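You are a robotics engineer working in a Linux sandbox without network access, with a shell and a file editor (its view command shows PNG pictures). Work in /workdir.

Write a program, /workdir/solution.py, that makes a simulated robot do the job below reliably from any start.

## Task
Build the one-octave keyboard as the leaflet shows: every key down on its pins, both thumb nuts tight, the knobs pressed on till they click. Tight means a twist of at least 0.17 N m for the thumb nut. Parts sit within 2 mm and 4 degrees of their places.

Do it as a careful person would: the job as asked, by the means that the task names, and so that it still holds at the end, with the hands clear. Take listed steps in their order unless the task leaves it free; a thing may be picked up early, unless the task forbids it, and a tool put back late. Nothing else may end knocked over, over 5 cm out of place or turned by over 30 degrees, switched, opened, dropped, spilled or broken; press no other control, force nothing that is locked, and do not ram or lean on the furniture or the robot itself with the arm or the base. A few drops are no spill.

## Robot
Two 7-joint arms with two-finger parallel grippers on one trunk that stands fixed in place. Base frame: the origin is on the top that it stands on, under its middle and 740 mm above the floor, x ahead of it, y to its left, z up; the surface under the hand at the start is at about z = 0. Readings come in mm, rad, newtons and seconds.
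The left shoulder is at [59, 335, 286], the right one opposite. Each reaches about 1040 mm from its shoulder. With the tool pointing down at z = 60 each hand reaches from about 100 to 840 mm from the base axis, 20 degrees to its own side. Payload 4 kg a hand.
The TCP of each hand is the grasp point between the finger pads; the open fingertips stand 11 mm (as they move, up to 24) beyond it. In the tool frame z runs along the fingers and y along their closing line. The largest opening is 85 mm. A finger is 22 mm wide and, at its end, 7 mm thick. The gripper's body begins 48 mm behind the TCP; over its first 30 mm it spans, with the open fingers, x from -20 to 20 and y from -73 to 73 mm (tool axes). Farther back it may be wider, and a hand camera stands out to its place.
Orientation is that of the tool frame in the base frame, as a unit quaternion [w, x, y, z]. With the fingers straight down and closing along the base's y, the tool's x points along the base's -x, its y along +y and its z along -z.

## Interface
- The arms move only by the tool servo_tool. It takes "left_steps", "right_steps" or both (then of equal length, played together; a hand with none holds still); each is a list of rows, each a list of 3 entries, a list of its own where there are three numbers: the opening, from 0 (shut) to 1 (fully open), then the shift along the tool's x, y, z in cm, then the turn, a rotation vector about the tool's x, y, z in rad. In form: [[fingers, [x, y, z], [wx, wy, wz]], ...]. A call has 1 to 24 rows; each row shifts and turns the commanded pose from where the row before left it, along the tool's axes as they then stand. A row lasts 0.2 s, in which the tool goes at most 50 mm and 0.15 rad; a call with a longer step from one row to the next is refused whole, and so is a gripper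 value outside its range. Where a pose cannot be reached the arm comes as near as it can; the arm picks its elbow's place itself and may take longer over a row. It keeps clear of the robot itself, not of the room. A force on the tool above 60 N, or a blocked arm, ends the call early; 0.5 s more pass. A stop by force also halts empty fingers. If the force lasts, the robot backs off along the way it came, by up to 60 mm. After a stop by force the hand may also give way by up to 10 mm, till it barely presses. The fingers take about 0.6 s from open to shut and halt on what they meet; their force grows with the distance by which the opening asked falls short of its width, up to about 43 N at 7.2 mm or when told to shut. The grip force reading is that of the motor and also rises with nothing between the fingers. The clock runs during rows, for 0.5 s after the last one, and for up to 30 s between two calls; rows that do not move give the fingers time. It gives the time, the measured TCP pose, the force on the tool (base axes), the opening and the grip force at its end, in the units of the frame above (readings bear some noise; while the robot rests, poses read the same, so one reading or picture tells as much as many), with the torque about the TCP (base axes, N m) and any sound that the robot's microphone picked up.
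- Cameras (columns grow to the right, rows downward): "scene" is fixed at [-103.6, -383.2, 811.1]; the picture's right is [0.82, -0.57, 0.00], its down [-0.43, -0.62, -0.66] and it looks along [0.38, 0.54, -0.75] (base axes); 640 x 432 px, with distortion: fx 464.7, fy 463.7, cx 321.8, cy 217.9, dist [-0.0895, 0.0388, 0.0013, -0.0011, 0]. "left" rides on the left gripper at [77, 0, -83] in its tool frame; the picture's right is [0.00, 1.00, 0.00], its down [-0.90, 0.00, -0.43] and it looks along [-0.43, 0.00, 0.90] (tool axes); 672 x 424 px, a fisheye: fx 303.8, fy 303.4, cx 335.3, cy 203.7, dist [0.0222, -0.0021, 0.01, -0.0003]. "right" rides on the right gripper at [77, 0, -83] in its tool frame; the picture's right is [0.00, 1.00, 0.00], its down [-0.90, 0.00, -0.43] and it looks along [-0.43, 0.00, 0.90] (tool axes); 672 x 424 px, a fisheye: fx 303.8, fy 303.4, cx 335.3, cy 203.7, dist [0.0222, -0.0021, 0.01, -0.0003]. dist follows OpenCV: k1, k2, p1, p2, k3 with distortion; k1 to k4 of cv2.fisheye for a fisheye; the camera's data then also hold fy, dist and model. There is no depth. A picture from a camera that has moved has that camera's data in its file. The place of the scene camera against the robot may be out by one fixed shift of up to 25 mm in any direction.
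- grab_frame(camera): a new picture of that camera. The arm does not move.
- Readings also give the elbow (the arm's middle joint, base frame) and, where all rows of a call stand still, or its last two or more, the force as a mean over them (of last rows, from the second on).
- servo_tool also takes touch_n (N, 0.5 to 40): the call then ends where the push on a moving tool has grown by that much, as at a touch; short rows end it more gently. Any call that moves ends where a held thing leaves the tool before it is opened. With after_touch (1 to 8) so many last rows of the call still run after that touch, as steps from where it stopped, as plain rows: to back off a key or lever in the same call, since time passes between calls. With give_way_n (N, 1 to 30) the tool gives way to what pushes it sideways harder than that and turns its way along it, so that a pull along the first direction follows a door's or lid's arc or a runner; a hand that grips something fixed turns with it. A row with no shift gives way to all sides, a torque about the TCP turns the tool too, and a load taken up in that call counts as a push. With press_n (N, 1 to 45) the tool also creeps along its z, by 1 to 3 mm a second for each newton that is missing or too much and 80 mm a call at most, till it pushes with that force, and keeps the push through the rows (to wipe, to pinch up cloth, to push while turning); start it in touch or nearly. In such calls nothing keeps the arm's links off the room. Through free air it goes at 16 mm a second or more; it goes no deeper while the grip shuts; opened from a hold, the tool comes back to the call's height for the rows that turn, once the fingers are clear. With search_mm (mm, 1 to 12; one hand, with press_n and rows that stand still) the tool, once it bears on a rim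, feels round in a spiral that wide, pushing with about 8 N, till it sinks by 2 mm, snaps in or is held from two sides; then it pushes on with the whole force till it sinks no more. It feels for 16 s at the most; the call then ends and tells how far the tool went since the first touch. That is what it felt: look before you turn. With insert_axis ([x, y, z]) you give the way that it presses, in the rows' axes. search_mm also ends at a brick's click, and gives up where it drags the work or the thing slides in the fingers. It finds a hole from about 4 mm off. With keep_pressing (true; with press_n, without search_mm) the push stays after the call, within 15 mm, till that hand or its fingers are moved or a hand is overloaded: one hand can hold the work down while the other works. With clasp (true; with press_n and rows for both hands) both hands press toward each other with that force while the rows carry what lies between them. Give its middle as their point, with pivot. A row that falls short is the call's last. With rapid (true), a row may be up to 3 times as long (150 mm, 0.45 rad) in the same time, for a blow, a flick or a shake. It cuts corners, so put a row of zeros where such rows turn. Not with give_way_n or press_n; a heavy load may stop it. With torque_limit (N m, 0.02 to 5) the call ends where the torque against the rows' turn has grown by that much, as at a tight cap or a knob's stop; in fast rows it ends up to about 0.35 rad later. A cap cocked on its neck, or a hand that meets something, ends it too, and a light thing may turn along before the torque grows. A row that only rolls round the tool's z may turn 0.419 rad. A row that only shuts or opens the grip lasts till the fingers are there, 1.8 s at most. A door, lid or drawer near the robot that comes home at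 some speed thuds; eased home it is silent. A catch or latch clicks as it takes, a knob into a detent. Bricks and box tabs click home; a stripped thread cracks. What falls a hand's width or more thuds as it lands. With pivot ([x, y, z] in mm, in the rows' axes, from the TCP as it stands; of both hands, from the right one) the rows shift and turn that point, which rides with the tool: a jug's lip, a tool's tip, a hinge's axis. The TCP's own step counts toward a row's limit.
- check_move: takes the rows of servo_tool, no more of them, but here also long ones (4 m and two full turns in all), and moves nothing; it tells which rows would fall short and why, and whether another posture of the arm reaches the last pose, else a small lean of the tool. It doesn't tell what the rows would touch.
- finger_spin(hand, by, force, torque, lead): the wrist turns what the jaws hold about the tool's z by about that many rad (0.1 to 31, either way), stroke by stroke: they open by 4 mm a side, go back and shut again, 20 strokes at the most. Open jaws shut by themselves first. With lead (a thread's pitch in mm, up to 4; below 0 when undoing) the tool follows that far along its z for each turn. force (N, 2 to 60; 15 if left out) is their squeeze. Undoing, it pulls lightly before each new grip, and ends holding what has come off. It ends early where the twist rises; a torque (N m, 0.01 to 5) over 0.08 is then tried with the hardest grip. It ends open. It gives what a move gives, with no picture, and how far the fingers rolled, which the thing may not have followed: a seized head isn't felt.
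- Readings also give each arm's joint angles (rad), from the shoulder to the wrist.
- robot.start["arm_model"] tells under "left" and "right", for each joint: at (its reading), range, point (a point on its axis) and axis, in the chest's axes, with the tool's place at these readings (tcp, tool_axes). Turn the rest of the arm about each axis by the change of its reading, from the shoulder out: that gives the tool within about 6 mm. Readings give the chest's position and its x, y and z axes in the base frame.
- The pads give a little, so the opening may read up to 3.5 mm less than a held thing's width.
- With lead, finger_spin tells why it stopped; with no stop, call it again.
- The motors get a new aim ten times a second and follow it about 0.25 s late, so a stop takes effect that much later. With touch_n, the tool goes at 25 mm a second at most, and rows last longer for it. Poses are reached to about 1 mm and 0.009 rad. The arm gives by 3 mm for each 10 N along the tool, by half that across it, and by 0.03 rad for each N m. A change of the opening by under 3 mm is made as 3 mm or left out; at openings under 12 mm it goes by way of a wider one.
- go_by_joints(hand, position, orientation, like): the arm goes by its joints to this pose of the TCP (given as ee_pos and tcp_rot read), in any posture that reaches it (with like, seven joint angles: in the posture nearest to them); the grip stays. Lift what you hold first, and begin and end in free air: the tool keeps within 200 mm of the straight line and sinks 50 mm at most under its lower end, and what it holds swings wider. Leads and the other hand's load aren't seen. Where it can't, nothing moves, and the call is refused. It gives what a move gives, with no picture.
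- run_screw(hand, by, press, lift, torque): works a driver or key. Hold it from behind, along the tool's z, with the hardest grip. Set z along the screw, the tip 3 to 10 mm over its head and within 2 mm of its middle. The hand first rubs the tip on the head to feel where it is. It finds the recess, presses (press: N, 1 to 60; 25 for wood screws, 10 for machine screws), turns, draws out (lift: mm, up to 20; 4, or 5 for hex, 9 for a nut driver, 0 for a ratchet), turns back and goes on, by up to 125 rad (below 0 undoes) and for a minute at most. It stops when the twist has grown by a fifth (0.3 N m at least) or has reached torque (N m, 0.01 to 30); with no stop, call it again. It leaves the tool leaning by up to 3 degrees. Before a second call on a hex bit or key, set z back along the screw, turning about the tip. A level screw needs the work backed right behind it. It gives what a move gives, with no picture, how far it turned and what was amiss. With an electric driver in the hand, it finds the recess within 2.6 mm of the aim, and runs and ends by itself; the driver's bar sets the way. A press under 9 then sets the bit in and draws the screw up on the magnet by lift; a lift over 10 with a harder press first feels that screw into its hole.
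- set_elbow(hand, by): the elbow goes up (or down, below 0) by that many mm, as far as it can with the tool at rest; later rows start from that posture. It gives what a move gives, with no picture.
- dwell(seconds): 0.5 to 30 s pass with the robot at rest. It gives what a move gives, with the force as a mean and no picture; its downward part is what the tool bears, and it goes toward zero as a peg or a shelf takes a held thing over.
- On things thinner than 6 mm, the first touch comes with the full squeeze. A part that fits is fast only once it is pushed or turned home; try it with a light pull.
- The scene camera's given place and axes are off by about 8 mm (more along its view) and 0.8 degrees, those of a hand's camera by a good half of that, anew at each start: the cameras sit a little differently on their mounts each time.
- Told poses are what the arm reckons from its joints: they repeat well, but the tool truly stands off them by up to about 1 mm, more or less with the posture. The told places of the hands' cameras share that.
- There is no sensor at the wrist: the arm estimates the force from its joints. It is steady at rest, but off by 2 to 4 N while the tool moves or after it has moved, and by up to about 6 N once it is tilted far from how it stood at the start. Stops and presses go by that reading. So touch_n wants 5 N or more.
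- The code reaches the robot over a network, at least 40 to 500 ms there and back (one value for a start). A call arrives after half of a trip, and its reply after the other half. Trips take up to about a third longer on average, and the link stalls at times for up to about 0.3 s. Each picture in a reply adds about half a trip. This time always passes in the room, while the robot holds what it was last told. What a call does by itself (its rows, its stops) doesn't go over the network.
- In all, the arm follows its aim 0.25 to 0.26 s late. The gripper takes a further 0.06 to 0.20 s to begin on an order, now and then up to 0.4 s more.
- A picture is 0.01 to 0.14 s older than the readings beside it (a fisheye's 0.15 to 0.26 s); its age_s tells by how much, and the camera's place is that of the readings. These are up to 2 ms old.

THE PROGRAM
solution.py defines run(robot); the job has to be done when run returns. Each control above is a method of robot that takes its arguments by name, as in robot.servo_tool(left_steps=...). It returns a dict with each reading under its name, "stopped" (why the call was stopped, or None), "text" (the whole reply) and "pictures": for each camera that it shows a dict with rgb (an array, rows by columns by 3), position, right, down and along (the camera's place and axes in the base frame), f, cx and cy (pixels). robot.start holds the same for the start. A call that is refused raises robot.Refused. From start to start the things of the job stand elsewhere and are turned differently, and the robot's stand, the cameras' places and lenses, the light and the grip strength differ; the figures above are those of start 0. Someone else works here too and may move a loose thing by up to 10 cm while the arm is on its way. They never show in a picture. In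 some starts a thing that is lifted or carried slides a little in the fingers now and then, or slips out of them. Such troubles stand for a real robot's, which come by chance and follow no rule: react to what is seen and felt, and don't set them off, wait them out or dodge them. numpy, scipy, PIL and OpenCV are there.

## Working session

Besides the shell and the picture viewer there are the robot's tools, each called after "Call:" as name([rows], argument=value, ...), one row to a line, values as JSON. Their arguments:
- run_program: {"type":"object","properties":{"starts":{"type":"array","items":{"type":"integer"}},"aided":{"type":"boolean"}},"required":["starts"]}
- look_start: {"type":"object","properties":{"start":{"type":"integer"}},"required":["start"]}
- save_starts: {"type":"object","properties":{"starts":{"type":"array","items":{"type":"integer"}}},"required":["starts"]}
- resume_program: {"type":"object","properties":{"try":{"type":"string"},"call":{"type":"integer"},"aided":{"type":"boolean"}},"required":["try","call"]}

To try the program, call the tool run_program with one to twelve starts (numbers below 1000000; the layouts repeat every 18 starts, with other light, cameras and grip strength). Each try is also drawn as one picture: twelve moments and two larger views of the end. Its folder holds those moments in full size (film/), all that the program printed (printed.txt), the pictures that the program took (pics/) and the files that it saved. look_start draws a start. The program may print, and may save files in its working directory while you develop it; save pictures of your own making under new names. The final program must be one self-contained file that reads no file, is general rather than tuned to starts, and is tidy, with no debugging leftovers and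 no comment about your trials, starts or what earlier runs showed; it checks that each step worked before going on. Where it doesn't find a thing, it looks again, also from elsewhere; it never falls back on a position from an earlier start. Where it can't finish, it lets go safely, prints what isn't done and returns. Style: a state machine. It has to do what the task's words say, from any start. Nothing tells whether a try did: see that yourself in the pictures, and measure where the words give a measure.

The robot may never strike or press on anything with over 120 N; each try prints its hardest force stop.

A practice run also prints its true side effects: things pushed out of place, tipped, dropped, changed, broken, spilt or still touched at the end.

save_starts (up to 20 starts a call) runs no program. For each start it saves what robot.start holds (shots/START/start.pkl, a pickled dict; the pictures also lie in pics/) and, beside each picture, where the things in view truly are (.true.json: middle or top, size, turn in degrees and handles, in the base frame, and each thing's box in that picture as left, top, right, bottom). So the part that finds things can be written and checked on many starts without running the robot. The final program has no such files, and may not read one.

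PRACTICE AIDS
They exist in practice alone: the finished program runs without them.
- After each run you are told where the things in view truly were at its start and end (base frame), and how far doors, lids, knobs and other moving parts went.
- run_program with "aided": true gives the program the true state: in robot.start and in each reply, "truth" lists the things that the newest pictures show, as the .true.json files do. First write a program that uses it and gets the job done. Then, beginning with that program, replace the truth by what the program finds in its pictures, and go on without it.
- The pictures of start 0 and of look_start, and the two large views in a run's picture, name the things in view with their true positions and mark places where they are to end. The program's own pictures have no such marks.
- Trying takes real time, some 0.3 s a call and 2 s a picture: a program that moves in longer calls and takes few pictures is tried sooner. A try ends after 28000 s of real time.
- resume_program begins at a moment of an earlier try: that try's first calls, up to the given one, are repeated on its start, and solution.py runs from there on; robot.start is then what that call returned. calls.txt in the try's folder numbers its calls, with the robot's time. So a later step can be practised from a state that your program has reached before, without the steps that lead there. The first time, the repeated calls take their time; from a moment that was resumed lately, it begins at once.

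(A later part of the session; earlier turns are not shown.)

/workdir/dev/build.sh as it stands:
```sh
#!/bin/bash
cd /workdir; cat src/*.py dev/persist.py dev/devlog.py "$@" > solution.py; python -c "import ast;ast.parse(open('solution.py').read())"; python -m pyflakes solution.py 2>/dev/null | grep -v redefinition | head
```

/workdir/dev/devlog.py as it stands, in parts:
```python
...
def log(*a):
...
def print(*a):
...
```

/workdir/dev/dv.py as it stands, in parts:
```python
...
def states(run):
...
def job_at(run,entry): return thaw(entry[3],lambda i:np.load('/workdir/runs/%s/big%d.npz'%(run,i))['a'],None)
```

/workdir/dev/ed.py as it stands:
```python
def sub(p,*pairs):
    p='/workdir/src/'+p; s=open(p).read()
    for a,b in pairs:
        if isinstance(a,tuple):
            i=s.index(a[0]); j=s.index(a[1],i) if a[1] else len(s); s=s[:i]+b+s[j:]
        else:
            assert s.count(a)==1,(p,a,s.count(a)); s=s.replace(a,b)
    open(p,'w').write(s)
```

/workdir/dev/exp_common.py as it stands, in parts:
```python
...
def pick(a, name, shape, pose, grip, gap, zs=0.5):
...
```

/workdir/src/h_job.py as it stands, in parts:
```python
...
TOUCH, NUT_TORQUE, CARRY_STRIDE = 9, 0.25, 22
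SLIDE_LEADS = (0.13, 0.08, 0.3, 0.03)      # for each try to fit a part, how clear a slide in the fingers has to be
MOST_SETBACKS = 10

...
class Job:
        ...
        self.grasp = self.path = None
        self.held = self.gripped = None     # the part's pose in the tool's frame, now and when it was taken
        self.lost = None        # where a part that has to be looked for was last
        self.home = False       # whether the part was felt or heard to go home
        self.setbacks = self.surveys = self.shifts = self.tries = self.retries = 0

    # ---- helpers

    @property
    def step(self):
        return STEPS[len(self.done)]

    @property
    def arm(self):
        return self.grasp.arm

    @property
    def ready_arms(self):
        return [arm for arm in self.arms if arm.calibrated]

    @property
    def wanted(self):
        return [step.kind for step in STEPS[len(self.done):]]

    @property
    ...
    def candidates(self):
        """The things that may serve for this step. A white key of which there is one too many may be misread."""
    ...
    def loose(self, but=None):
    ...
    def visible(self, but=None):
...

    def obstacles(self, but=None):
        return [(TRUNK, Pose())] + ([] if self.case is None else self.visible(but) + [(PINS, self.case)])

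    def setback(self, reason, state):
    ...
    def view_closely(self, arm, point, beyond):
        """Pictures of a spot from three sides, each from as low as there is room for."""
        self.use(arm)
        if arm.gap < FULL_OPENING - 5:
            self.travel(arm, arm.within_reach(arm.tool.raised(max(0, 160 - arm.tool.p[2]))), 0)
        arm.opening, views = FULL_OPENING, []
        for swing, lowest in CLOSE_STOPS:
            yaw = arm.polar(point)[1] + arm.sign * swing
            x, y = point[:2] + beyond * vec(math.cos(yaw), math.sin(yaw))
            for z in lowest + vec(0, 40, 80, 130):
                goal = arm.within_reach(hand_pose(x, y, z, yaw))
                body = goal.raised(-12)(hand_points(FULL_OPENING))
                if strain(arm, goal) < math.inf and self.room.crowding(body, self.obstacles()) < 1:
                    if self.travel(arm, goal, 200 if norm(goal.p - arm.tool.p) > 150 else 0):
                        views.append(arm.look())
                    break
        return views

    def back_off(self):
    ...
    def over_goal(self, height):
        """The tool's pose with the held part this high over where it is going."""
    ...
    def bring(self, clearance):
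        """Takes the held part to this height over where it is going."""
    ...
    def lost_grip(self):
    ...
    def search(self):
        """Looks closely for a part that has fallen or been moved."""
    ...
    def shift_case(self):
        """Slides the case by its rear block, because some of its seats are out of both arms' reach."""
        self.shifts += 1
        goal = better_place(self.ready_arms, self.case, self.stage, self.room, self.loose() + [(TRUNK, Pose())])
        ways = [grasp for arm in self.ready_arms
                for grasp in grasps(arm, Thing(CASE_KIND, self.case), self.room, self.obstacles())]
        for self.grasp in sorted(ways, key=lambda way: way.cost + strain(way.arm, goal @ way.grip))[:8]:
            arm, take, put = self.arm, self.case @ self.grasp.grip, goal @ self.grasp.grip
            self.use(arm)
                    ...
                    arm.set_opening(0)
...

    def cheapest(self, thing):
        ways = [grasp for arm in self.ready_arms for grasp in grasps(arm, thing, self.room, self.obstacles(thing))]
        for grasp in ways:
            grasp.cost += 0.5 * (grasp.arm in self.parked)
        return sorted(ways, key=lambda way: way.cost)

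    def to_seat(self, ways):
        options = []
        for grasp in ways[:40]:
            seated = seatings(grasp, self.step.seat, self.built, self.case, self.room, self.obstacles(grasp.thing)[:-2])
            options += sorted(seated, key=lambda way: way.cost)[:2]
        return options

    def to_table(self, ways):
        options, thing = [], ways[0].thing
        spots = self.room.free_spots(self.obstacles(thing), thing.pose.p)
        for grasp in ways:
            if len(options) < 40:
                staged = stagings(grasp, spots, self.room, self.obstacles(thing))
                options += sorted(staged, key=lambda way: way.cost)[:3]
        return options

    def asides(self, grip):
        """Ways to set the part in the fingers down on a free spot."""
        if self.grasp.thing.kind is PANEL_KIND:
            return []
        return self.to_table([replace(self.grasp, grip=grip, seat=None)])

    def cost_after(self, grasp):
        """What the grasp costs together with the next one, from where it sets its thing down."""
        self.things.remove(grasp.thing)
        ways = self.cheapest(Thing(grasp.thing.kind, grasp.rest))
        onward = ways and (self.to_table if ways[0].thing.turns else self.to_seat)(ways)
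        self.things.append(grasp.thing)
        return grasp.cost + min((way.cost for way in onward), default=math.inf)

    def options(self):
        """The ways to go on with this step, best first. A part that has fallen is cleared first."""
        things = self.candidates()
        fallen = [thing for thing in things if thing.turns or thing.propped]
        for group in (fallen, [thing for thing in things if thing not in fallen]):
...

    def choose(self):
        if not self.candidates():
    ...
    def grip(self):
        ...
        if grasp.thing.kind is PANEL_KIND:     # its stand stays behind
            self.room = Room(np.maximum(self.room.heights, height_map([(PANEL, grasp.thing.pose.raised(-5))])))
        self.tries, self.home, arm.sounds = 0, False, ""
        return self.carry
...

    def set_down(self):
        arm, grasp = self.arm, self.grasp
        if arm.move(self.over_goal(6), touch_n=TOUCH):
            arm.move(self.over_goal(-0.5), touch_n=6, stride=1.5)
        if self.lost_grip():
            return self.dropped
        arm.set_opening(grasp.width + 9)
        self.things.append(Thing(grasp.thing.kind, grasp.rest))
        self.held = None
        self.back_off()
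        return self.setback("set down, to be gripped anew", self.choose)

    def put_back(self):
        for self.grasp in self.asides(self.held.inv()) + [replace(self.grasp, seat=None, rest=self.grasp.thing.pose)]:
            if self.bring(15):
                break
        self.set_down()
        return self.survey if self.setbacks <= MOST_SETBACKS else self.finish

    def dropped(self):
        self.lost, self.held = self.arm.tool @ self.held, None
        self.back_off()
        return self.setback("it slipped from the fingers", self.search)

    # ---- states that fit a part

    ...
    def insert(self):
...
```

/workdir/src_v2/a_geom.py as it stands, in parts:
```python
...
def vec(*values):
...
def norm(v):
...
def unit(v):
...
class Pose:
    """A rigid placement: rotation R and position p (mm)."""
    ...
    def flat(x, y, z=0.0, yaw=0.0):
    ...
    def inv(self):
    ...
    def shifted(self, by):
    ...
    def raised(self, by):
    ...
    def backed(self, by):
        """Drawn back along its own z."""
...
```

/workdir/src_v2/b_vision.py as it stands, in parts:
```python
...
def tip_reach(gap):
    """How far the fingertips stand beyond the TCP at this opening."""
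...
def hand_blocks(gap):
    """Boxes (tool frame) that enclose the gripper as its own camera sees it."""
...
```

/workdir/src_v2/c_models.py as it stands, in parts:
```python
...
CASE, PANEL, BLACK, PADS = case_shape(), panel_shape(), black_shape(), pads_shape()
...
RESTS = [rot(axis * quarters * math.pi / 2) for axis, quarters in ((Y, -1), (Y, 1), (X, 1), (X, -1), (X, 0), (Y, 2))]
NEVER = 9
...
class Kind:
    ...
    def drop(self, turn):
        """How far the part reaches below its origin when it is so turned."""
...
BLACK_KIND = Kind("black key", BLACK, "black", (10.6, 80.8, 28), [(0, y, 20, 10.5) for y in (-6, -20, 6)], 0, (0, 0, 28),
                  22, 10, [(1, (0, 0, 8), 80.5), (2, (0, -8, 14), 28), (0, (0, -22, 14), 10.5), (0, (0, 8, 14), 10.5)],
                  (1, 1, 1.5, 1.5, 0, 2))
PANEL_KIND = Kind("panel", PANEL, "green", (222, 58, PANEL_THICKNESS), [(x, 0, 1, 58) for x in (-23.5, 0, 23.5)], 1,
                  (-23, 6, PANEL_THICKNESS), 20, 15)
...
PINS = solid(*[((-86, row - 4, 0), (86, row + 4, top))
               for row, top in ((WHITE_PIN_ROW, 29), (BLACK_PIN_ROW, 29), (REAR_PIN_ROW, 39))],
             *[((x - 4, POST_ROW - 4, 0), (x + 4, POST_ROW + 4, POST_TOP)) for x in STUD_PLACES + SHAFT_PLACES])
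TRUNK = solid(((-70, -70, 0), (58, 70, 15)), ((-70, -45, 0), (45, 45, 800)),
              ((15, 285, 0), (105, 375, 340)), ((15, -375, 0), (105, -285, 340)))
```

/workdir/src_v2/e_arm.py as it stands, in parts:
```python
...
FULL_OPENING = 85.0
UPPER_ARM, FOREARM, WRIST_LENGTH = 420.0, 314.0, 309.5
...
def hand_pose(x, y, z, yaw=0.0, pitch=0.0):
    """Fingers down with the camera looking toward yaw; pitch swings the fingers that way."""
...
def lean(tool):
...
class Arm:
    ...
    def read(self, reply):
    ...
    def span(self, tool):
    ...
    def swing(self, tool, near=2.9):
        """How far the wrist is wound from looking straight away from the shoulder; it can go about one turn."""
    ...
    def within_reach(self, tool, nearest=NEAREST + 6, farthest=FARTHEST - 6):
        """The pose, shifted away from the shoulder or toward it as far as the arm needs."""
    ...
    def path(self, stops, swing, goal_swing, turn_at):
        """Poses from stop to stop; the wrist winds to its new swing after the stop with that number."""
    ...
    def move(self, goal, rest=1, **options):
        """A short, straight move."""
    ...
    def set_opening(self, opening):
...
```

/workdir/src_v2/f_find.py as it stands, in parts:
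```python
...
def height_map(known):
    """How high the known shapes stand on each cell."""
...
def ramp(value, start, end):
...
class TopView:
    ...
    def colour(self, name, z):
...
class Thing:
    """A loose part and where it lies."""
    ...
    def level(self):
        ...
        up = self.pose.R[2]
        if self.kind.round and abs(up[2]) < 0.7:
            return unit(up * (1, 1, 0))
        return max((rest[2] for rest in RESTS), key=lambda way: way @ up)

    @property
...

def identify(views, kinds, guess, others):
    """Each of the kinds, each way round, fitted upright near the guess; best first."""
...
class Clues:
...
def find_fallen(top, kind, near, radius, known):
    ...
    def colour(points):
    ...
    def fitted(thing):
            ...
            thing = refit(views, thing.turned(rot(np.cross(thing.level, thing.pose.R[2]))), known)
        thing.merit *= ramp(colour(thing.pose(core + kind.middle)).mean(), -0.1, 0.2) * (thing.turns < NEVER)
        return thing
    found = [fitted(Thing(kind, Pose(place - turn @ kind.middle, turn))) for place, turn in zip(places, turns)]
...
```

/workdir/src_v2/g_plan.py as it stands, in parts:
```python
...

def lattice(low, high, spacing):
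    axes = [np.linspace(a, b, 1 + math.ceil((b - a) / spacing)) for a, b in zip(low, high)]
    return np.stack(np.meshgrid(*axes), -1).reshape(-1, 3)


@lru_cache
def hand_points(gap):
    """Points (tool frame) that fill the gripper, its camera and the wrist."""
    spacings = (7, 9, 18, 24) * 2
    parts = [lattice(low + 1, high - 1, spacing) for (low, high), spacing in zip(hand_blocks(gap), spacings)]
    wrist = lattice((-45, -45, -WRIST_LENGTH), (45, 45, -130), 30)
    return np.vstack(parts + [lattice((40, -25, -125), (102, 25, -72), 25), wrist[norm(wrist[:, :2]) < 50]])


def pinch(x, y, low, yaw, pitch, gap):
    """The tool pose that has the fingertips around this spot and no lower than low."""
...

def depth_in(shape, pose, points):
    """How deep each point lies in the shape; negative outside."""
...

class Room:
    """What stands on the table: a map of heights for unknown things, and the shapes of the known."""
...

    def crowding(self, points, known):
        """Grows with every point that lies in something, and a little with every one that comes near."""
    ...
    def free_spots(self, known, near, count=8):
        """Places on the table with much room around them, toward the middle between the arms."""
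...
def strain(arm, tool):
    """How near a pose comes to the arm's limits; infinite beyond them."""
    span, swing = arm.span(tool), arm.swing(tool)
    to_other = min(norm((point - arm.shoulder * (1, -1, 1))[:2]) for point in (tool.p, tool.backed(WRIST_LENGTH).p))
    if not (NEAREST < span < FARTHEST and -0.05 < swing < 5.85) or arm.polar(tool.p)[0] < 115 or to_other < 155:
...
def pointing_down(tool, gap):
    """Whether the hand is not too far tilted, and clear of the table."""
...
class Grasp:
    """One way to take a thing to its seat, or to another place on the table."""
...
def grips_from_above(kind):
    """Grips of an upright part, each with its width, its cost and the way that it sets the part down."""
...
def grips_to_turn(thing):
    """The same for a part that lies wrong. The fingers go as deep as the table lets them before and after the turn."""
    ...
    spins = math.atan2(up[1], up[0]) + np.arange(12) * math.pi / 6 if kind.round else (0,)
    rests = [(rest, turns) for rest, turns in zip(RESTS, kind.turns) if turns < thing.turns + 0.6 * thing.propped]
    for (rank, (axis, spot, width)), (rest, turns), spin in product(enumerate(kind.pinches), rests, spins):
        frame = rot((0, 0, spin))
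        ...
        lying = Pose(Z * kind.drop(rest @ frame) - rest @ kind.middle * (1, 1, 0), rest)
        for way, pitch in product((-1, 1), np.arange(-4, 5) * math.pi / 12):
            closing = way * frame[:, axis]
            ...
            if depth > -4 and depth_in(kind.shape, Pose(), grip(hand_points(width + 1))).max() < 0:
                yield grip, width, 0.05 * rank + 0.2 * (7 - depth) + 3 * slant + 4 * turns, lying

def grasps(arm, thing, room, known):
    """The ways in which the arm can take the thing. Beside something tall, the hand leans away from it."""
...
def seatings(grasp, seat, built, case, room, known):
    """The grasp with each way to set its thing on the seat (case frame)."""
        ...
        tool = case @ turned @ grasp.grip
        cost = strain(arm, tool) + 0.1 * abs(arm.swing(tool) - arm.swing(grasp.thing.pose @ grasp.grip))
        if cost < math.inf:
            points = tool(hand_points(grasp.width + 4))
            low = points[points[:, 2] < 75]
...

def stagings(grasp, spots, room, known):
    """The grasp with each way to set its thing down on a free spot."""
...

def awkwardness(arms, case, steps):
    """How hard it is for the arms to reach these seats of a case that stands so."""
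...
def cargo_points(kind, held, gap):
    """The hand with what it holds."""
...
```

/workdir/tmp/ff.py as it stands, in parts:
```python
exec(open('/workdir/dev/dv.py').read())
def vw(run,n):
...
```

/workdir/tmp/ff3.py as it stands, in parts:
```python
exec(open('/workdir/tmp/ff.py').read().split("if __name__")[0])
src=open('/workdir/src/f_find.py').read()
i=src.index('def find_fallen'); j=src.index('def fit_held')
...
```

```bash
cd /workdir && cp -r src src_v3 && cat > tmp/e1.py <<'E'
import sys; sys.path.insert(0,'/workdir/dev')
from ed import sub
sub('g_plan.py',
(('@lru_cache\ndef hand_points','def pinch('),'''# Boxes (tool frame) around the knuckles, the camera with its bracket, the box opposite to it and the wrist's housing.
HAND_FITTINGS = [((-12, -68, -78), (12, -55, -45)), ((-12, 55, -78), (12, 68, -45)), ((70, -18, -112), (101, 18, -79)),
                 ((40, -18, -125), (70, 18, -100)), ((-56, -18, -113), (-36, 18, -73)), ((40, -46, -167), (75, 46, -137))]


@lru_cache
def hand_points(gap):
    """Points (tool frame) that fill the gripper, its camera and the wrist."""
    spacings = (7, 9, 18, 24) * 2
    parts = [lattice(low + 1, high - 1, spacing) for (low, high), spacing in zip(hand_blocks(gap), spacings)]
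    wrist = lattice((-45, -45, -WRIST_LENGTH), (45, 45, -130), 30)
    return np.vstack(parts + [lattice(low, high, 20) for low, high in HAND_FITTINGS] + [wrist[norm(wrist[:, :2]) < 50]])


'''),
('''    def crowding(self, points, known):''','''    def adding(self, shape, pose):
        """The same with something unknown of this shape."""
        return Room(np.maximum(self.heights, height_map([(shape, pose)])))

    def crowding(self, points, known):'''),
('''    rests = [(rest, turns) for rest, turns in zip(RESTS, kind.turns) if turns < thing.turns + 0.6 * thing.propped]
''','''    rests = [(rest, turns) for rest, turns in zip(RESTS, kind.turns) if turns < thing.turns or rest is thing.rest]
'''),
('''np.arange(-4, 5) * math.pi / 12):''','''np.arange(-8, 9) * math.pi / 24):'''),
('''        cost = strain(arm, tool) + 0.1 * abs(arm.swing(tool) - arm.swing(grasp.thing.pose @ grasp.grip))
        if cost < math.inf:
            points''','''        cost = strain(arm, tool)
        if cost < math.inf:
            points'''),
(('def stagings(','def awkwardness('),'''def stagings(grasp, spots, outlook, room, known):
    """The grasp with each way to set its thing down on a free spot; outlook tells what going on from there costs."""
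    arm, thing = grasp.arm, grasp.thing
    body = cargo_points(thing.kind, grasp.grip.inv(), grasp.opening)
    if pointing_down(grasp.lying @ grasp.grip, grasp.width):
        for spot, yaw in product(spots, np.arange(8) * math.pi / 4):
            goal = Pose.flat(*spot, yaw) @ grasp.lying
            tool = goal @ grasp.grip
            cost = strain(arm, tool) + 0.002 * norm(goal.p - thing.pose.p)
            if cost < math.inf and (cost := cost + outlook(grasp.lying, goal)) < math.inf:
                yield replace(grasp, rest=goal, cost=grasp.cost + cost + room.crowding(tool(body), known))


def least_cost(ways, pose, room, known):
    """What the cheapest of these grasps costs on a thing that lies so."""
    least = math.inf
    for way in ways:
        tool = pose @ way.grip
        if way.cost < least and (cost := way.cost + strain(way.arm, tool)) < least:
            least = min(least, cost + room.crowding(tool(hand_points(way.opening)), known))
    return least


def by_cost(ways):
    return sorted(ways, key=lambda way: way.cost)


'''),
)
sub('f_find.py',
('''    @property
    def turns(self):
        """How far it is from upright."""
        return self.kind.turns[np.argmax([rest[2] @ self.pose.R[2] for rest in RESTS])]
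''','''    @property
    def rest(self):
        return max(RESTS, key=lambda rest: rest[2] @ self.pose.R[2])

    @property
    def turns(self):
        """How far it is from upright."""
        return next(turns for rest, turns in zip(RESTS, self.kind.turns) if rest is self.rest)
'''),
('''        if self.kind.round and abs(up[2]) < 0.7:
            return unit(up * (1, 1, 0))
        return max((rest[2] for rest in RESTS), key=lambda way: way @ up)
''','''        return unit(up * (1, 1, 0)) if self.kind.round and abs(up[2]) < 0.7 else self.rest[2]
'''),
('''        thing.merit *= ramp(colour(thing.pose(core + kind.middle)).mean(), -0.1, 0.2) * (thing.turns < NEVER)
''','''        body = thing.pose(np.vstack([lattice(low, high, 4) for low, high in kind.shape.blocks]))
        overlap = np.mean(np.max([depth_in(shape, pose, body) for shape, pose in known], axis=0) > 1)
        thing.merit *= (ramp(colour(thing.pose(core + kind.middle)).mean(), -0.1, 0.2) * ramp(overlap, 0.2, 0.05)
                        * (thing.turns < NEVER))
'''),
('''def identify(views''','''def lattice(low, high, spacing):
    axes = [np.linspace(a, b, 1 + math.ceil((b - a) / spacing)) for a, b in zip(low, high)]
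    return np.stack(np.meshgrid(*axes), -1).reshape(-1, 3)


def depth_in(shape, pose, points):
    """How deep each point lies in the shape; negative outside."""
    local = pose.inv()(points)[:, None]
    return np.minimum(local - shape.blocks[:, 0], shape.blocks[:, 1] - local).min(2).max(1)


def identify(views'''))
sub('g_plan.py',(('def lattice(','# Boxes (tool'),''),(('def depth_in(','class Room'),''))
sub('c_models.py',('(1, 1, 1.5, 1.5, 0, 2))','(1, 1, 2, 2, 0, 2))'))
sub('h_job.py',
('MOST_SETBACKS = 10','MOST_SETBACKS = 16'),
('''    def obstacles(self, but=None):
        return [(TRUNK, Pose())] + ([] if self.case is None else self.visible(but) + [(PINS, self.case)])
''','''    def around_case(self, but=None):
        return self.loose(but) + [(TRUNK, Pose())]

    def obstacles(self, but=None):
        return self.around_case(but) + ([] if self.case is None else [(self.built, self.case), (PINS, self.case)])
'''),
('self.room, self.loose() + [(TRUNK, Pose())])','self.room, self.around_case())'),
('''            x, y = point[:2] + beyond * vec(math.cos(yaw), math.sin(yaw))
            for z in lowest + vec(0, 40, 80, 130):
                goal = arm.within_reach(hand_pose(x, y, z, yaw))
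''','''            x, y = point[:2] + beyond * vec(math.cos(yaw), math.sin(yaw))
            inward = unit((arm.shoulder - point) * (1, 1, 0))
            for higher, nearer in sorted(product((0, 40, 80, 130), (0, 55, 110)), key=sum):
                goal = arm.within_reach(hand_pose(x, y, lowest + higher, yaw).shifted(nearer * inward))
'''),
(('    def cheapest(self','    def choose(self'),'''    def cheapest(self, thing):
        ways = [grasp for arm in self.ready_arms for grasp in grasps(arm, thing, self.room, self.obstacles(thing))]
        for grasp in ways:
            grasp.cost += 0.5 * (grasp.arm in self.parked)
        return by_cost(ways)

    def to_seat(self, ways, thing):
        options = []
        for grasp in ways:
            if len(options) < 40:
                seated = seatings(grasp, self.step.seat, self.built, self.case, self.room, self.around_case(thing))
                options += by_cost(self.with_winding(way) for way in seated)[:2]
        return options

    def to_table(self, ways, thing):
        known, options = self.obstacles(thing), []
        spots, sequels, costs = self.room.free_spots(known, thing.pose.p), {}, {}

        def outlook(lying, rest):
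            how, where = (tuple(np.r_[pose.p, pose.R.flat].round(2)) for pose in (lying, rest))
            if how not in sequels:
                sequels[how] = self.sequels(thing, lying)
            if where not in costs:
                costs[where] = least_cost(sequels[how], rest, self.room, known)
            return costs[where]
        for grasp in ways:
            if len(options) < 60:
                options += by_cost(self.with_winding(way) for way in stagings(grasp, spots, outlook, self.room, known))[:3]
        return options

    def sequels(self, thing, lying):
        """The grasps that can go on with the thing once it lies so, wherever that may be."""
        laid = Thing(thing.kind, lying)
        ways = by_cost(Grasp(arm, laid, grip, grip, after, width, min(width + 14, FULL_OPENING), cost)
                       for grip, width, cost, after in (grips_to_turn(laid) if laid.turns else grips_from_above(laid.kind))
                       for arm in self.ready_arms if all(pointing_down(pose @ grip, width) for pose in (lying, after)))
        return ways if laid.turns else by_cost(self.to_seat(ways, thing))

    def with_winding(self, way):
        """Adds a little for the turn of the wrist between taking and putting."""
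        take, put = (way.arm.swing(pose @ way.grip) for pose in (way.thing.pose, way.rest or self.case @ way.seat))
        return replace(way, cost=way.cost + 0.1 * abs(put - take))

    def asides(self, grip):
        """Ways to set the part in the fingers down on a free spot."""
        if self.grasp.thing.kind is PANEL_KIND:
            return []
        return self.to_table([replace(self.grasp, grip=grip, seat=None)], self.grasp.thing)

    def options(self):
        """The ways to go on with this step, best first. A part that has fallen is cleared first."""
        things = self.candidates()
        fallen = [thing for thing in things if thing.turns or thing.propped]
        for group in (fallen, [thing for thing in things if thing not in fallen]):
            ways = {thing: self.cheapest(thing) for thing in group}
            direct = by_cost(way for thing in group for way in self.to_seat(ways[thing], thing))[:14]
            yield from (way for way in direct if way.cost < DETOUR_COST)
            staged = by_cost(way for thing in group for way in self.to_table(ways[thing], thing))[:18]
            yield from by_cost([way for way in direct if way.cost >= DETOUR_COST]
                               + [replace(way, cost=way.cost + DETOUR_COST) for way in staged])

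'''),
('MOST_SETBACKS = 16','MOST_SETBACKS, DETOUR_COST = 16, 3.0'),
('''            self.room = Room(np.maximum(self.room.heights, height_map([(PANEL, grasp.thing.pose.raised(-5))])))
''','''            self.room = self.room.adding(PANEL, grasp.thing.pose.raised(-5))
'''),
(('    def set_down(self','    def dropped(self'),'''    def set_down(self):
        arm, grasp = self.arm, self.grasp
        free = arm.move(self.over_goal(6), touch_n=TOUCH)
        if free:
            arm.move(self.over_goal(-0.5), touch_n=6, stride=1.5)
        if self.lost_grip():
            return self.dropped
        if not free and self.setbacks < MOST_SETBACKS:
            arm.move(self.over_goal(30))
            self.room = self.room.adding(grasp.thing.kind.shape, grasp.rest)
            return self.setback("no room to set it down", self.put_back)
        arm.set_opening(grasp.width + 9)
        self.things.append(Thing(grasp.thing.kind, grasp.rest))
        self.held = None
        self.back_off()
        return self.setback("set down, to be gripped anew", self.choose)

    def put_back(self):
        for self.grasp in self.asides(self.held.inv()) + [replace(self.grasp, seat=None, rest=self.grasp.thing.pose)]:
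            if self.bring(15):
                break
        state = self.set_down()
        return self.survey if state == self.choose else state

'''),
)
E
python tmp/e1.py && cat > tmp/q3.py <<'E'
exec(open('/workdir/tmp/ff.py').read().split("if __name__")[0])
def show(run,pick,n=4):
    S=[a for a in states(run) if a[2]=='choose']
    job=pick([ (a,job_at(run,a)) for a in S])
    t0=time.time(); it=job.options(); print('---',run,job.step.name,[(t.pose.p.round(),t.turns) for t in job.candidates()])
    for k,g in zip(range(n),it):
        print('  ',g.arm.side,g.thing.pose.p.round(),g.grip.p.round(),'w',g.width,lean(g.thing.pose@g.take)[:2].round(2),'%.2f'%g.cost,'' if g.rest is None else (g.rest.p.round(),round(math.degrees(g.rest.yaw)),g.rest.R[2].round(1),lean(g.rest@g.grip)[:2].round(2)),'%.1fs'%(time.time()-t0))
first=lambda nd:(lambda L:next(j for a,j in L if len(j.done)==nd))
fallen=lambda nd:(lambda L:next(j for a,j in L if len(j.done)==nd and any(t.turns for t in j.things)))
if __name__=='__main__':
    show('015_start2',first(5)); show('015_start20',first(12)); show('015_start3',first(3)); show('015_start29',fallen(12)); show('015_start15',fallen(9)); show('015_start0',fallen(14))
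E
python tmp/q3.py
```

```text
--- 015_start2 white key A [(array([ 311., -250.,    0.]), 0)]
   right [ 311. -250.    0.] [ 0. 15. 33.] w 11.2 [-0.  0.] 5.64 (array([ 244., -130.,    0.]), 45, array([0., 0., 1.]), array([0., 0.])) 0.9s
   right [ 311. -250.    0.] [ 0. 15. 33.] w 11.2 [-0.  0.] 5.65 (array([ 244., -130.,    0.]), -135, array([0., 0., 1.]), array([0., 0.])) 0.9s
   right [ 311. -250.    0.] [ 0. 15. 33.] w 11.2 [-0.  0.] 5.87 (array([194., -56.,   0.]), 90, array([0., 0., 1.]), array([0., 0.])) 0.9s
   left [ 311. -250.    0.] [ 0. 15. 33.] w 11.2 [-0.  0.] 6.02 (array([ 290., -196.,    0.]), 180, array([0., 0., 1.]), array([0., 0.])) 0.9s
--- 015_start20 black key A# [(array([ 326., -289.,    6.]), 1)]
   right [ 326. -289.    6.] [-11.   0.   7.] w 80.5 [-0.   -0.13] 12.52 (array([ 266., -126.,    5.]), -90, array([-1.,  0.,  0.]), array([-0.  , -0.13])) 1.1s
   right [ 326. -289.    6.] [-11.   0.   7.] w 80.5 [-0.   -0.13] 12.55 (array([344., -86.,   5.]), -135, array([-1.,  0.,  0.]), array([ 0.  , -0.13])) 1.1s
   right [ 326. -289.    6.] [-11.   0.   7.] w 80.5 [-0.   -0.13] 12.59 (array([334., -82.,   5.]), -90, array([-1.,  0.,  0.]), array([-0.  , -0.13])) 1.1s
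   right [ 326. -289.    6.] [-12.   0.   6.] w 80.5 [-0.   -0.26] 12.72 (array([ 266., -126.,    5.]), -90, array([-1.,  0.,  0.]), array([-0.  , -0.26])) 1.1s
--- 015_start3 white key F [(array([ 134., -219.,    1.]), 0)]
   right [ 134. -219.    1.] [-3. 15. 33.] w 16.799999999999997 [ 0.36 -0.  ] 3.08  1.5s
   right [ 134. -219.    1.] [-3. -3. 33.] w 16.799999999999997 [ 0.36 -0.  ] 3.50  1.5s
   right [ 134. -219.    1.] [-3. 13. 35.] w 16.799999999999997 [ 0.36 -0.25] 3.60  1.5s
   right [ 134. -219.    1.] [-3. 30. 33.] w 16.799999999999997 [ 0.36 -0.  ] 3.84  1.5s
--- 015_start29 black key A# [(array([542., 241.,   6.]), 1)]
   left [542. 241.   6.] [-20.  -8.  14.] w 28 [-0. -0.] 11.97 (array([468., 266.,   5.]), 0, array([-1.,  0.,  0.]), array([-0.,  0.])) 0.8s
   left [542. 241.   6.] [-20.  -8.  14.] w 28 [-0. -0.] 11.97 (array([424., 192.,   5.]), 45, array([-1.,  0.,  0.]), array([-0.,  0.])) 0.8s
   left [542. 241.   6.] [-20.  -8.  14.] w 28 [-0. -0.] 11.98 (array([354., 152.,   5.]), 45, array([-1.,  0.,  0.]), array([-0.,  0.])) 0.8s
   left [542. 241.   6.] [-22.  -6.  14.] w 28 [-0.    0.13] 12.08 (array([468., 266.,   5.]), 0, array([-1.,  0.,  0.]), array([-0.  ,  0.13])) 0.8s
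--- 015_start15 black key D# [(array([480., 151.,  -2.]), 0), (array([551., 290.,  -1.]), 0), (array([458., 336.,  -1.]), 0), (array([296., 208.,   6.]), 1)]
   left [296. 208.   6.] [13.  0. 18.] w 80.5 [ 0.   -0.52] 7.27 (array([216., 198.,   0.]), 0, array([0., 0., 1.]), array([0.  , 1.05])) 1.2s
   left [296. 208.   6.] [13.  0. 18.] w 80.5 [ 0.   -0.52] 7.49 (array([296., 206.,   0.]), 45, array([0., 0., 1.]), array([-0.  ,  1.05])) 1.2s
   left [296. 208.   6.] [13.  0. 18.] w 80.5 [ 0.   -0.52] 7.66 (array([216., 198.,   0.]), -90, array([0., 0., 1.]), array([0.  , 1.05])) 1.2s
   left [296. 208.   6.] [13.  0. 19.] w 80.5 [-0.    0.92] 8.02 (array([296., 206.,   0.]), 45, array([0., 0., 1.]), array([-0.  , -0.65])) 1.2s
--- 015_start0 left thumb nut [(array([ 436., -260.,   -1.]), 0), (array([ 430., -256.,   13.]), 1)]
   right [ 430. -256.   13.] [ -9. -18.   5.] w 23.6 [-0.    0.37] 12.15 (array([147.,  17.,  12.]), -18, array([-0.4, -0.9,  0. ]), array([-0.  , -0.13])) 0.9s
   right [ 430. -256.   13.] [ -9. -18.   5.] w 23.6 [-0.    0.37] 12.27 (array([147.,  27.,  12.]), -108, array([-0.4, -0.9,  0. ]), array([-0.  , -0.13])) 0.9s
   right [ 430. -256.   13.] [ -9. -18.   5.] w 23.6 [-0.    0.37] 12.31 (array([149., -53.,  12.]), -108, array([-0.4, -0.9,  0. ]), array([-0.  , -0.13])) 0.9s
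   right [ 430. -256.   13.] [ -8. -17.   4.] w 23.6 [-0.    0.24] 12.75 (array([147.,  27.,  12.]), -108, array([-0.4, -0.9,  0. ]), array([-0.  , -0.26])) 0.9s
```

```bash
cd /workdir && cat > tmp/q4.py <<'E'
exec(open('/workdir/dev/dv.py').read())
k=BLACK_KIND; R=RESTS[1]; t=Thing(k,Pose(Z*k.drop(R),R))
for grip,w,c,ly in grips_to_turn(t):
    a,b=t.pose@grip,ly@grip
    if ly.R[2,2]>.9 and grip.R[1,1]>0 or (ly.R[2,2]>.9 and abs(lean(a)[1])>.4 and abs(lean(b)[1])>.4):
        print(w,lean(a)[1].round(2),lean(b)[1].round(2),'cost %.2f'%c,'tip',grip((0,0,tip_reach(w))).round(1),'minz %.1f %.1f'%(a(hand_points(w))[:,2].min(),b(hand_points(w))[:,2].min()),pointing_down(a,w),pointing_down(b,w))
E
python tmp/q4.py | sort -k2n | uniq
```

```text
80.5 -2.62 -1.05 cost 6.32 tip [-6.1  0.  11.7] minz -290.4 -29.8 False False
80.5 -2.49 -0.92 cost 6.26 tip [-5.6  0.  10.9] minz -272.3 -13.2 False False
80.5 -2.36 -0.79 cost 6.10 tip [-4.9  0.  10. ] minz -249.6 2.2 False True
80.5 -2.23 -0.65 cost 5.68 tip [-5.6  0.   8.9] minz -221.1 2.2 False True
80.5 -2.09 -0.52 cost 5.21 tip [-6.4  0.   7.7] minz -188.5 2.2 False True
80.5 -1.05 0.52 cost 3.49 tip [-6.4  0.   7.7] minz -29.8 2.2 False True
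80.5 -0.52 1.05 cost 3.69 tip [-2.4  0.  11.7] minz 2.2 2.2 True True
80.5 0.52 -1.05 cost 3.69 tip [-2.4  0.  11.7] minz 2.2 -29.8 True False
80.5 1.05 -0.52 cost 3.49 tip [-6.4  0.   7.7] minz 2.2 2.2 True True
80.5 1.18 -0.39 cost 3.50 tip [-7.1  0.   6.4] minz -6.5 2.2 False True
80.5 1.31 -0.26 cost 3.44 tip [-7.5  0.   5. ] minz -19.0 2.2 False True
80.5 1.44 -0.13 cost 3.35 tip [-7.8  0.   3.6] minz -31.2 2.2 False True
80.5 1.57 0.0 cost 3.24 tip [-7.9  0.   2.2] minz -42.8 2.2 False True
80.5 1.7 0.13 cost 3.72 tip [-7.8  0.   3.6] minz -73.6 2.2 False True
80.5 1.83 0.26 cost 4.22 tip [-7.5  0.   5. ] minz -114.1 2.2 False True
80.5 1.96 0.39 cost 4.71 tip [-7.1  0.   6.4] minz -152.6 2.2 False True
80.5 2.09 0.52 cost 5.21 tip [-6.4  0.   7.7] minz -188.5 2.2 False True
80.5 2.23 0.65 cost 5.68 tip [-5.6  0.   8.9] minz -221.1 2.2 False True
80.5 2.36 0.79 cost 6.10 tip [-4.9  0.  10. ] minz -249.6 2.2 False True
80.5 2.49 0.92 cost 6.26 tip [-5.6  0.  10.9] minz -272.3 2.2 False True
80.5 2.62 1.05 cost 6.32 tip [-6.1  0.  11.7] minz -290.4 2.2 False True
```

```bash
cd /workdir && python - <<'E'
import sys; sys.path.insert(0,'/workdir/dev')
from ed import sub
sub('g_plan.py',('yield grip, width, 0.05 * rank + 0.2 * (7 - depth) + 3 * slant + 4 * turns, lying','yield grip, width, 0.05 * rank + 0.02 * width + 0.2 * (7 - depth) + 3 * slant + 4 * turns, lying'))
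sub('h_job.py',('16, 3.0','16, 4.0'))
E
cat > tmp/q5.py <<'E'
exec(open('/workdir/tmp/ff.py').read().split("if __name__")[0])
for run in sys.argv[1:]:
    out=[];T=0
    for a in states(run):
        if a[2]!='choose': continue
        job=job_at(run,a)
        if not job.candidates(): continue
        t0=time.time(); g=next(job.options(),None); T=max(T,time.time()-t0)
        if g is None: out.append('%d:NONE'%len(job.done))
        elif g.cost>2 and job.step.kind is not PANEL_KIND or g.rest: out.append('%d:%.1f%s%s'%(len(job.done),g.cost,'S' if g.rest else '','f' if g.thing.turns else ''))
    print(run,' '.join(out),'maxT %.1f'%T,flush=True)
E
(python tmp/q5.py 014_start{4,5,9,12,13} > tmp/o1.txt 2>&1 &) ; python tmp/q5.py 014_start{14,16,17} 015_start{1,7,8}; cat tmp/o1.txt
```

```text
014_start14 18:2.0 maxT 1.8
014_start16 3:2.0 3:2.6 11:6.9 12:7.0 maxT 4.4
014_start17 18:NONE maxT 1.5
015_start1 5:2.8 6:3.0 10:22.7Sf 10:11.0Sf 12:3.0 12:15.1Sf 12:10.3Sf 12:10.1Sf 12:11.6Sf 14:15.0Sf 14:8.2Sf 18:7.7Sf maxT 7.9
015_start7 2:12.8Sf 2:14.9Sf 2:7.5Sf 3:2.4 11:15.2Sf 15:14.4Sf 15:9.0Sf 18:2.0 maxT 3.1
015_start8 6:2.3 12:4.9 18:2.1 maxT 1.8
014_start4  maxT 1.7
014_start5 3:2.2 maxT 1.6
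014_start9 5:3.2 12:6.4 maxT 2.4
014_start12 6:2.8 maxT 2.0
014_start13 3:3.2 12:3.1 maxT 3.0
```

```bash
cd /workdir && grep -h "chosen level" runs/014_start17/log.txt | cut -c1-200; cat > tmp/q6.py <<'E'
exec(open('/workdir/tmp/ff.py').read().split("if __name__")[0])
run,nd=sys.argv[1],int(sys.argv[2])
job=next(j for j in (job_at(run,a) for a in states(run) if a[2]=='choose') if len(j.done)==nd)
for t in job.candidates():
    ways=job.cheapest(t); print(t.pose.p,len(ways),[(w.arm.side,round(w.cost,1)) for w in ways[:4]],len(job.to_seat(ways,t)))
    for arm in job.arms:
        for pitch in (0,.25,.5,.75):
            tl=[t.pose@pinch(0,0,4,y,pitch,20) for y in np.arange(12)*math.pi/6]
            print(arm.side,pitch,[round(arm.span(x)) for x in tl][::3],min(strain(arm,x) for x in tl))
E
python tmp/q6.py 014_start17 18
```

```text
  >> chosen level knob left <knob [ 127.76 -301.7    -0.19] yaw -0.0 up [ 0. -0.  1.] m0.55> grip [ 9.  5. 29.] lean [ 0.   -0.75] open 28 rel 0 cost 4.61
[ 127.764 -301.695   -0.185] 0 [] 0
left 0 [637, 637, 637, 637] inf
left 0.25 [633, 711, 649, 563] inf
left 0.5 [637, 788, 669, 484] inf
left 0.75 [651, 856, 696, 417] inf
right 0 [90, 90, 90, 90] inf
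right 0.25 [52, 93, 152, 131] inf
right 0.5 [91, 143, 223, 194] inf
right 0.75 [159, 207, 292, 261] inf
```

```bash
cd /workdir && python - <<'E'
import sys; sys.path.insert(0,'/workdir/dev')
from ed import sub
sub('g_plan.py',('min(norm((point - arm.shoulder * (1, -1, 1))[:2]) for point in (tool.p, tool.backed(WRIST_LENGTH).p))','norm((tool.backed(WRIST_LENGTH).p - arm.shoulder * (1, -1, 1))[:2])'))
E
grep -h "check" runs/014_start2/log.txt | grep -v "^==\|>>" | cut -c1-260 | sed 's/[0-9.-]\+/N/g' | sort | uniq -c | sort -rn | head -5
(python tmp/q5.py 014_start{17,16} 013_start{6,10,11} 015_start3 > tmp/o1.txt 2>&1 &) ; python tmp/q5.py 015_start{0,20,15,29}; sleep 20; cat tmp/o1.txt
```

```text
     30 #N check left hand would fall short: row N, N, N, N, N, N, N, N, N, N, N, N, N, N, N, N, N, N, N, N, N, N, N, N (row N: the arm would meet the other arm; short by N mm and N rad; another posture of the arm reaches the last pose)
      9 #N check right hand would fall short: row N, N, N, N, N (row N: the arm would meet the other arm; short by N mm and N rad; no clear posture reaches the last pose from here)
      5 #N check right hand would fall short: row N, N, N, N, N, N, N, N (row N: the arm would meet the other arm; short by N mm and N rad; no clear posture reaches the last pose from here; it does with the tool turned by [N, N, N] rad about t
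      4 #N check right hand would fall short: row N, N, N, N, N, N (row N: the arm would meet the other arm; short by N mm and N rad; no clear posture reaches the last pose from here)
      3 #N check right hand would fall short: row N, N, N, N, N, N, N, N, N, N, N, N, N (row N: the arm would meet the other arm; short by N mm and N rad; no clear posture reaches the last pose from here; it does with the tool turned by [N, N
015_start0 3:2.6 12:16.2Sf 12:9.6Sf 14:14.1Sf 14:8.5Sf 15:5.3 15:22.3Sf 15:17.0Sf maxT 4.7
015_start20 2:2.1 2:2.0 3:5.2 4:6.4S 4:2.0 5:4.6 6:7.2S 7:14.8Sf 7:7.7Sf 9:2.5 9:16.6Sf 9:16.6Sf 10:16.6Sf 10:16.4Sf 11:16.6Sf 11:12.4Sf 11:16.5Sf 12:16.7Sf 12:16.6Sf 12:16.6Sf 12:16.6Sf 12:16.5Sf 12:16.6Sf 12:16.5Sf 12:16.5Sf 12:16.6Sf 12:16.5Sf 12:16.6Sf maxT 5.7
015_start15 1:15.7Sf 1:6.4Sf 5:13.2Sf 5:6.8Sf 8:11.0Sf 9:9.9Sf 9:10.1Sf 9:9.4Sf 9:10.1Sf 9:10.0Sf 9:10.1Sf maxT 5.6
015_start29 4:12.4Sf 4:7.5Sf 4:6.8Sf 5:13.8Sf 5:8.3Sf 5:13.5Sf 5:6.7Sf 8:10.7Sf 12:3.2 12:15.1Sf 12:15.1Sf 12:15.2Sf 12:15.7Sf 12:15.2Sf 12:15.2Sf 12:15.2Sf 12:15.2Sf 12:15.2Sf 12:15.2Sf maxT 6.6
014_start17 18:4.4 maxT 1.8
014_start16 3:2.0 3:2.6 11:5.6 12:7.0 maxT 3.6
013_start6 18:4.7 maxT 2.7
013_start10  maxT 2.3
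013_start11 9:3.8 9:6.2 11:61.1Sf 11:77.8Sf 11:130.1Sf 11:256.0Sf maxT 2.8
015_start3 3:2.2 3:2.3 3:2.3 3:2.3 3:2.3 3:2.3 3:2.3 3:2.3 3:2.3 3:2.3 3:2.3 maxT 1.5
```

```bash
cd /workdir && cat > tmp/st2.py <<'E'
import re,glob,sys
for f in sorted(glob.glob('runs/01[345]_start*/log.txt')):
    L=open(f).readlines()
    for i,l in enumerate(L):
        m=re.match(r'  >> chosen (.*?) (left|right) <.* up \[(.*?)\] m.* lean \[([^\]]*)\]',l)
        if m and abs(float(m[4].split()[0]))>.1 and float(m[3].split()[2])>.98 and 'start3' not in f:
            out=[]
            for x in L[i+1:i+60]:
                if x.startswith('  >> chosen'): break
                if x.startswith('== carry'): out.append(re.search(r'gap \S+',prev)[0])
                if x.startswith(('!!','  >> inserted')): out.append(x.strip()[:50])
                if x.startswith('  >> held'): out.append(x.strip()[8:75])
                prev=x
            print(f[5:17],m[1],m[4],out[:5])
E
python tmp/st2.py | cut -c1-250
```

```text
013_start0/l white key C -0.36 -0.   ['!! white key C: no longer where it was']
013_start0/l white key D 0.2 0.  ['!! white key D: not as it was seen before', '!! white key D: not to be seen']
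013_start7/l white key D -0.36 -0.25 ['gap 12.1/38', '!! white key D: it slipped from the fingers']
013_start7/l white key D  0.21 -0.25 ['gap 12.1/39', '[  0.03   1.82   3.1  -11.18   0.31  -0.57] 0.68 0.53', '>> inserted 25.07 [ 1.43  0.49 -0.34  1.6  10.04 -', '[  -0.1    -2.8    -0.04 -116.77   -0.04   -0.18] 0.94 0.70', '>> inserted 21.64 [ 0.
013_start8/l white key D  0.19 -0.25 ['gap 11.6/27', '!! white key D: it slipped from the fingers']
014_start12/ black key A# 0.2 0.  ['gap 10.8/43', '[-0.3   0.05  0.02 -1.51 -0.49  1.31] 0.81 0.53', '>> inserted 2.48 [-0.25  0.08 -0.   -0.96 -1.09 -4', '!! black key A#: does not sit right']
014_start13/ white key F -0.36 -0.   ['gap 18.3/30', '[ -0.58  -2.18   4.26 -10.25  -0.83  -1.87] 0.63 0.44', '>> inserted 22.77 [ 0.55 -0.53 -0.01 -1.33 -3.8   ', '[ 0.06  2.63 -3.75 32.77  0.24 -5.16] 0.69 0.52', '>> inserted 14.72 [ 0.51 -0.86  0.
014_start13/ black key A# -0.2  0.  ['gap 11.2/30', '[-0.32  0.19 -0.13  4.23 -0.74  0.23] 0.45 0.37', '>> inserted 2.97 [ 0.26 -0.66 -0.   -2.4  -4.05  1']
014_start16/ white key F -0.2 -0.  ['gap 23.2/29', '[  0.49  -3.8    3.94 -33.57   0.83  -0.49] 0.80 0.55', '>> inserted 20.42 [ 0.87 -0.39 -0.03  0.62 -9.6  -', '[-0.06  0.46  0.95 20.78  0.04  1.29] 0.82 0.60', '>> inserted 21.13 [ 0.56  0.09 -0.01
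014_start16/ white key F 0.36 0.   ['gap 18.4/29', '[ 0.18  2.89 10.87 -0.08  0.37 -3.4 ] 0.52 0.34', '>> inserted 31.17 [ 2.29 -0.43 -0.01  3.95  0.85 -', '[ 0.31 -1.51 -5.06 12.67  0.54 -1.87] 0.62 0.41', '>> inserted 23.19 [ 0.17  0.73 -0.   -1.53
014_start16/ black key A# 0.2 0.5 ['gap 11.2/29', '[ 0.35 -0.66  0.73 -2.13  0.86  1.7 ] 0.72 0.56', '>> inserted 14.26 [-0.28  0.11 -0.15  4.36  0.05 -', '[ 0.09 -0.02  0.45  0.32 -0.07  0.48] 0.64 0.53', '>> inserted 5.19 [-0.08  0.28 -0.05 -5.12 -
014_start17/ white key E  0.2 -0.  ['gap 18.0/29', '[ 0.05  0.78  0.57 12.75  0.06  2.14] 0.78 0.51', '>> inserted 12.82 [ 0.    0.68 -0.    1.31 -3.48  ', '[-0.08  0.13 -0.08  0.65 -0.09 -3.29] 0.89 0.62', '>> inserted 2.67 [ 0.41  0.05 -0.    0.41 
014_start9/l white key A -0.2  0.  ['gap 11.8/39', '[ 0.3   0.44  0.18 -7.39  0.49  0.8 ] 0.76 0.52', '>> inserted 1.30 [-1.72 -0.41  0.01 -1.22  1.48 -2']
014_start9/l black key A# -0.2  0.  ['gap 11.1/39', '[-0.15  0.39  0.09  6.13 -0.42 -0.37] 0.63 0.52', '>> inserted 3.05 [ 0.2  -0.45 -0.    5.3   0.79 -3']
015_start0/l white key F -0.36 -0.   ['!! white key F: the fingers did not get it']
015_start0/l right thumb nut -0.2  0.  ['!! right thumb nut: no longer where it was']
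015_start1/l black key A# -0.2  0.  ['gap 10.9/42', '!! HOOK drops at [392.96 260.44 161.34] yaw -6.0 u', '!! black key A#: it slipped from the fingers']
015_start20/ white key F -0.2 -0.5 ['gap 17.0/30', '[ 0.6  -0.04  0.7  -1.32  0.8   4.09] 0.58 0.53', '>> inserted 7.05 [ 0.17 -0.52 -0.09  5.34 -0.93  0']
015_start29/ black key A# 0.2 0.  ['gap 11.2/32', '!! HOOK drops at [541.82 239.5   50.56] yaw 43.5 u', '!! black key A#: it slipped from the fingers']
015_start7/l white key F 0.2 0.  ['gap 17.6/38', '[-0.01 -0.19 -0.68 -8.92 -0.83  1.57] 0.83 0.70', '!! white key F: set down, to be gripped anew']
015_start7/l white key B 0.2 0.  ['gap 17.6/39', '[-0.05  0.43 -1.16  7.36  1.01 -4.2 ] 0.91 0.79', '!! white key B: set down, to be gripped anew']
015_start8/l white key A 0.2 0.  ['gap 11.6/27', '[  0.    -0.25   0.78 -11.43  -0.07   4.12] 0.72 0.59', '>> inserted 3.25 [-0.55 -0.18  0.01 -3.53  5.66 -0']
015_start8/l black key A# -0.36 -0.   ['gap 11.6/27', '!! HOOK drops at [421.46 291.01  31.8 ] yaw -89.8 ', '!! black key A#: it slipped from the fingers']
```

```bash
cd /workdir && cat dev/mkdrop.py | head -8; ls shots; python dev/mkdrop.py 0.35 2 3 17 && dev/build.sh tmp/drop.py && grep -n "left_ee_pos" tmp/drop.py
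```

```text
# usage: mkdrop.py SHARE [starts without the hook] -> tmp/drop.py
import sys,pickle
keys=[tuple(round(v) for v in pickle.load(open('/workdir/shots/%s/start.pkl'%s,'rb'))['left_ee_pos']) for s in sys.argv[2:]]
open('/workdir/tmp/drop.py','w').write('''
# dev: drop some parts on the way
_rng = None; _dropped = set(); _carry = Job.carry
def carry(self):
    global _rng
0
1
10
11
12
13
14
15
16
17
18
2
3
36
4
5
54
6
7
8
9
[(373, -45, 353), (461, 426, 336), (430, 164, 254)]
21:    if not any(norm(vec(*robot.start['left_ee_pos']) - k) < 2 for k in [(373, -45, 353), (461, 426, 336), (430, 164, 254)]): Job.carry = carry
```

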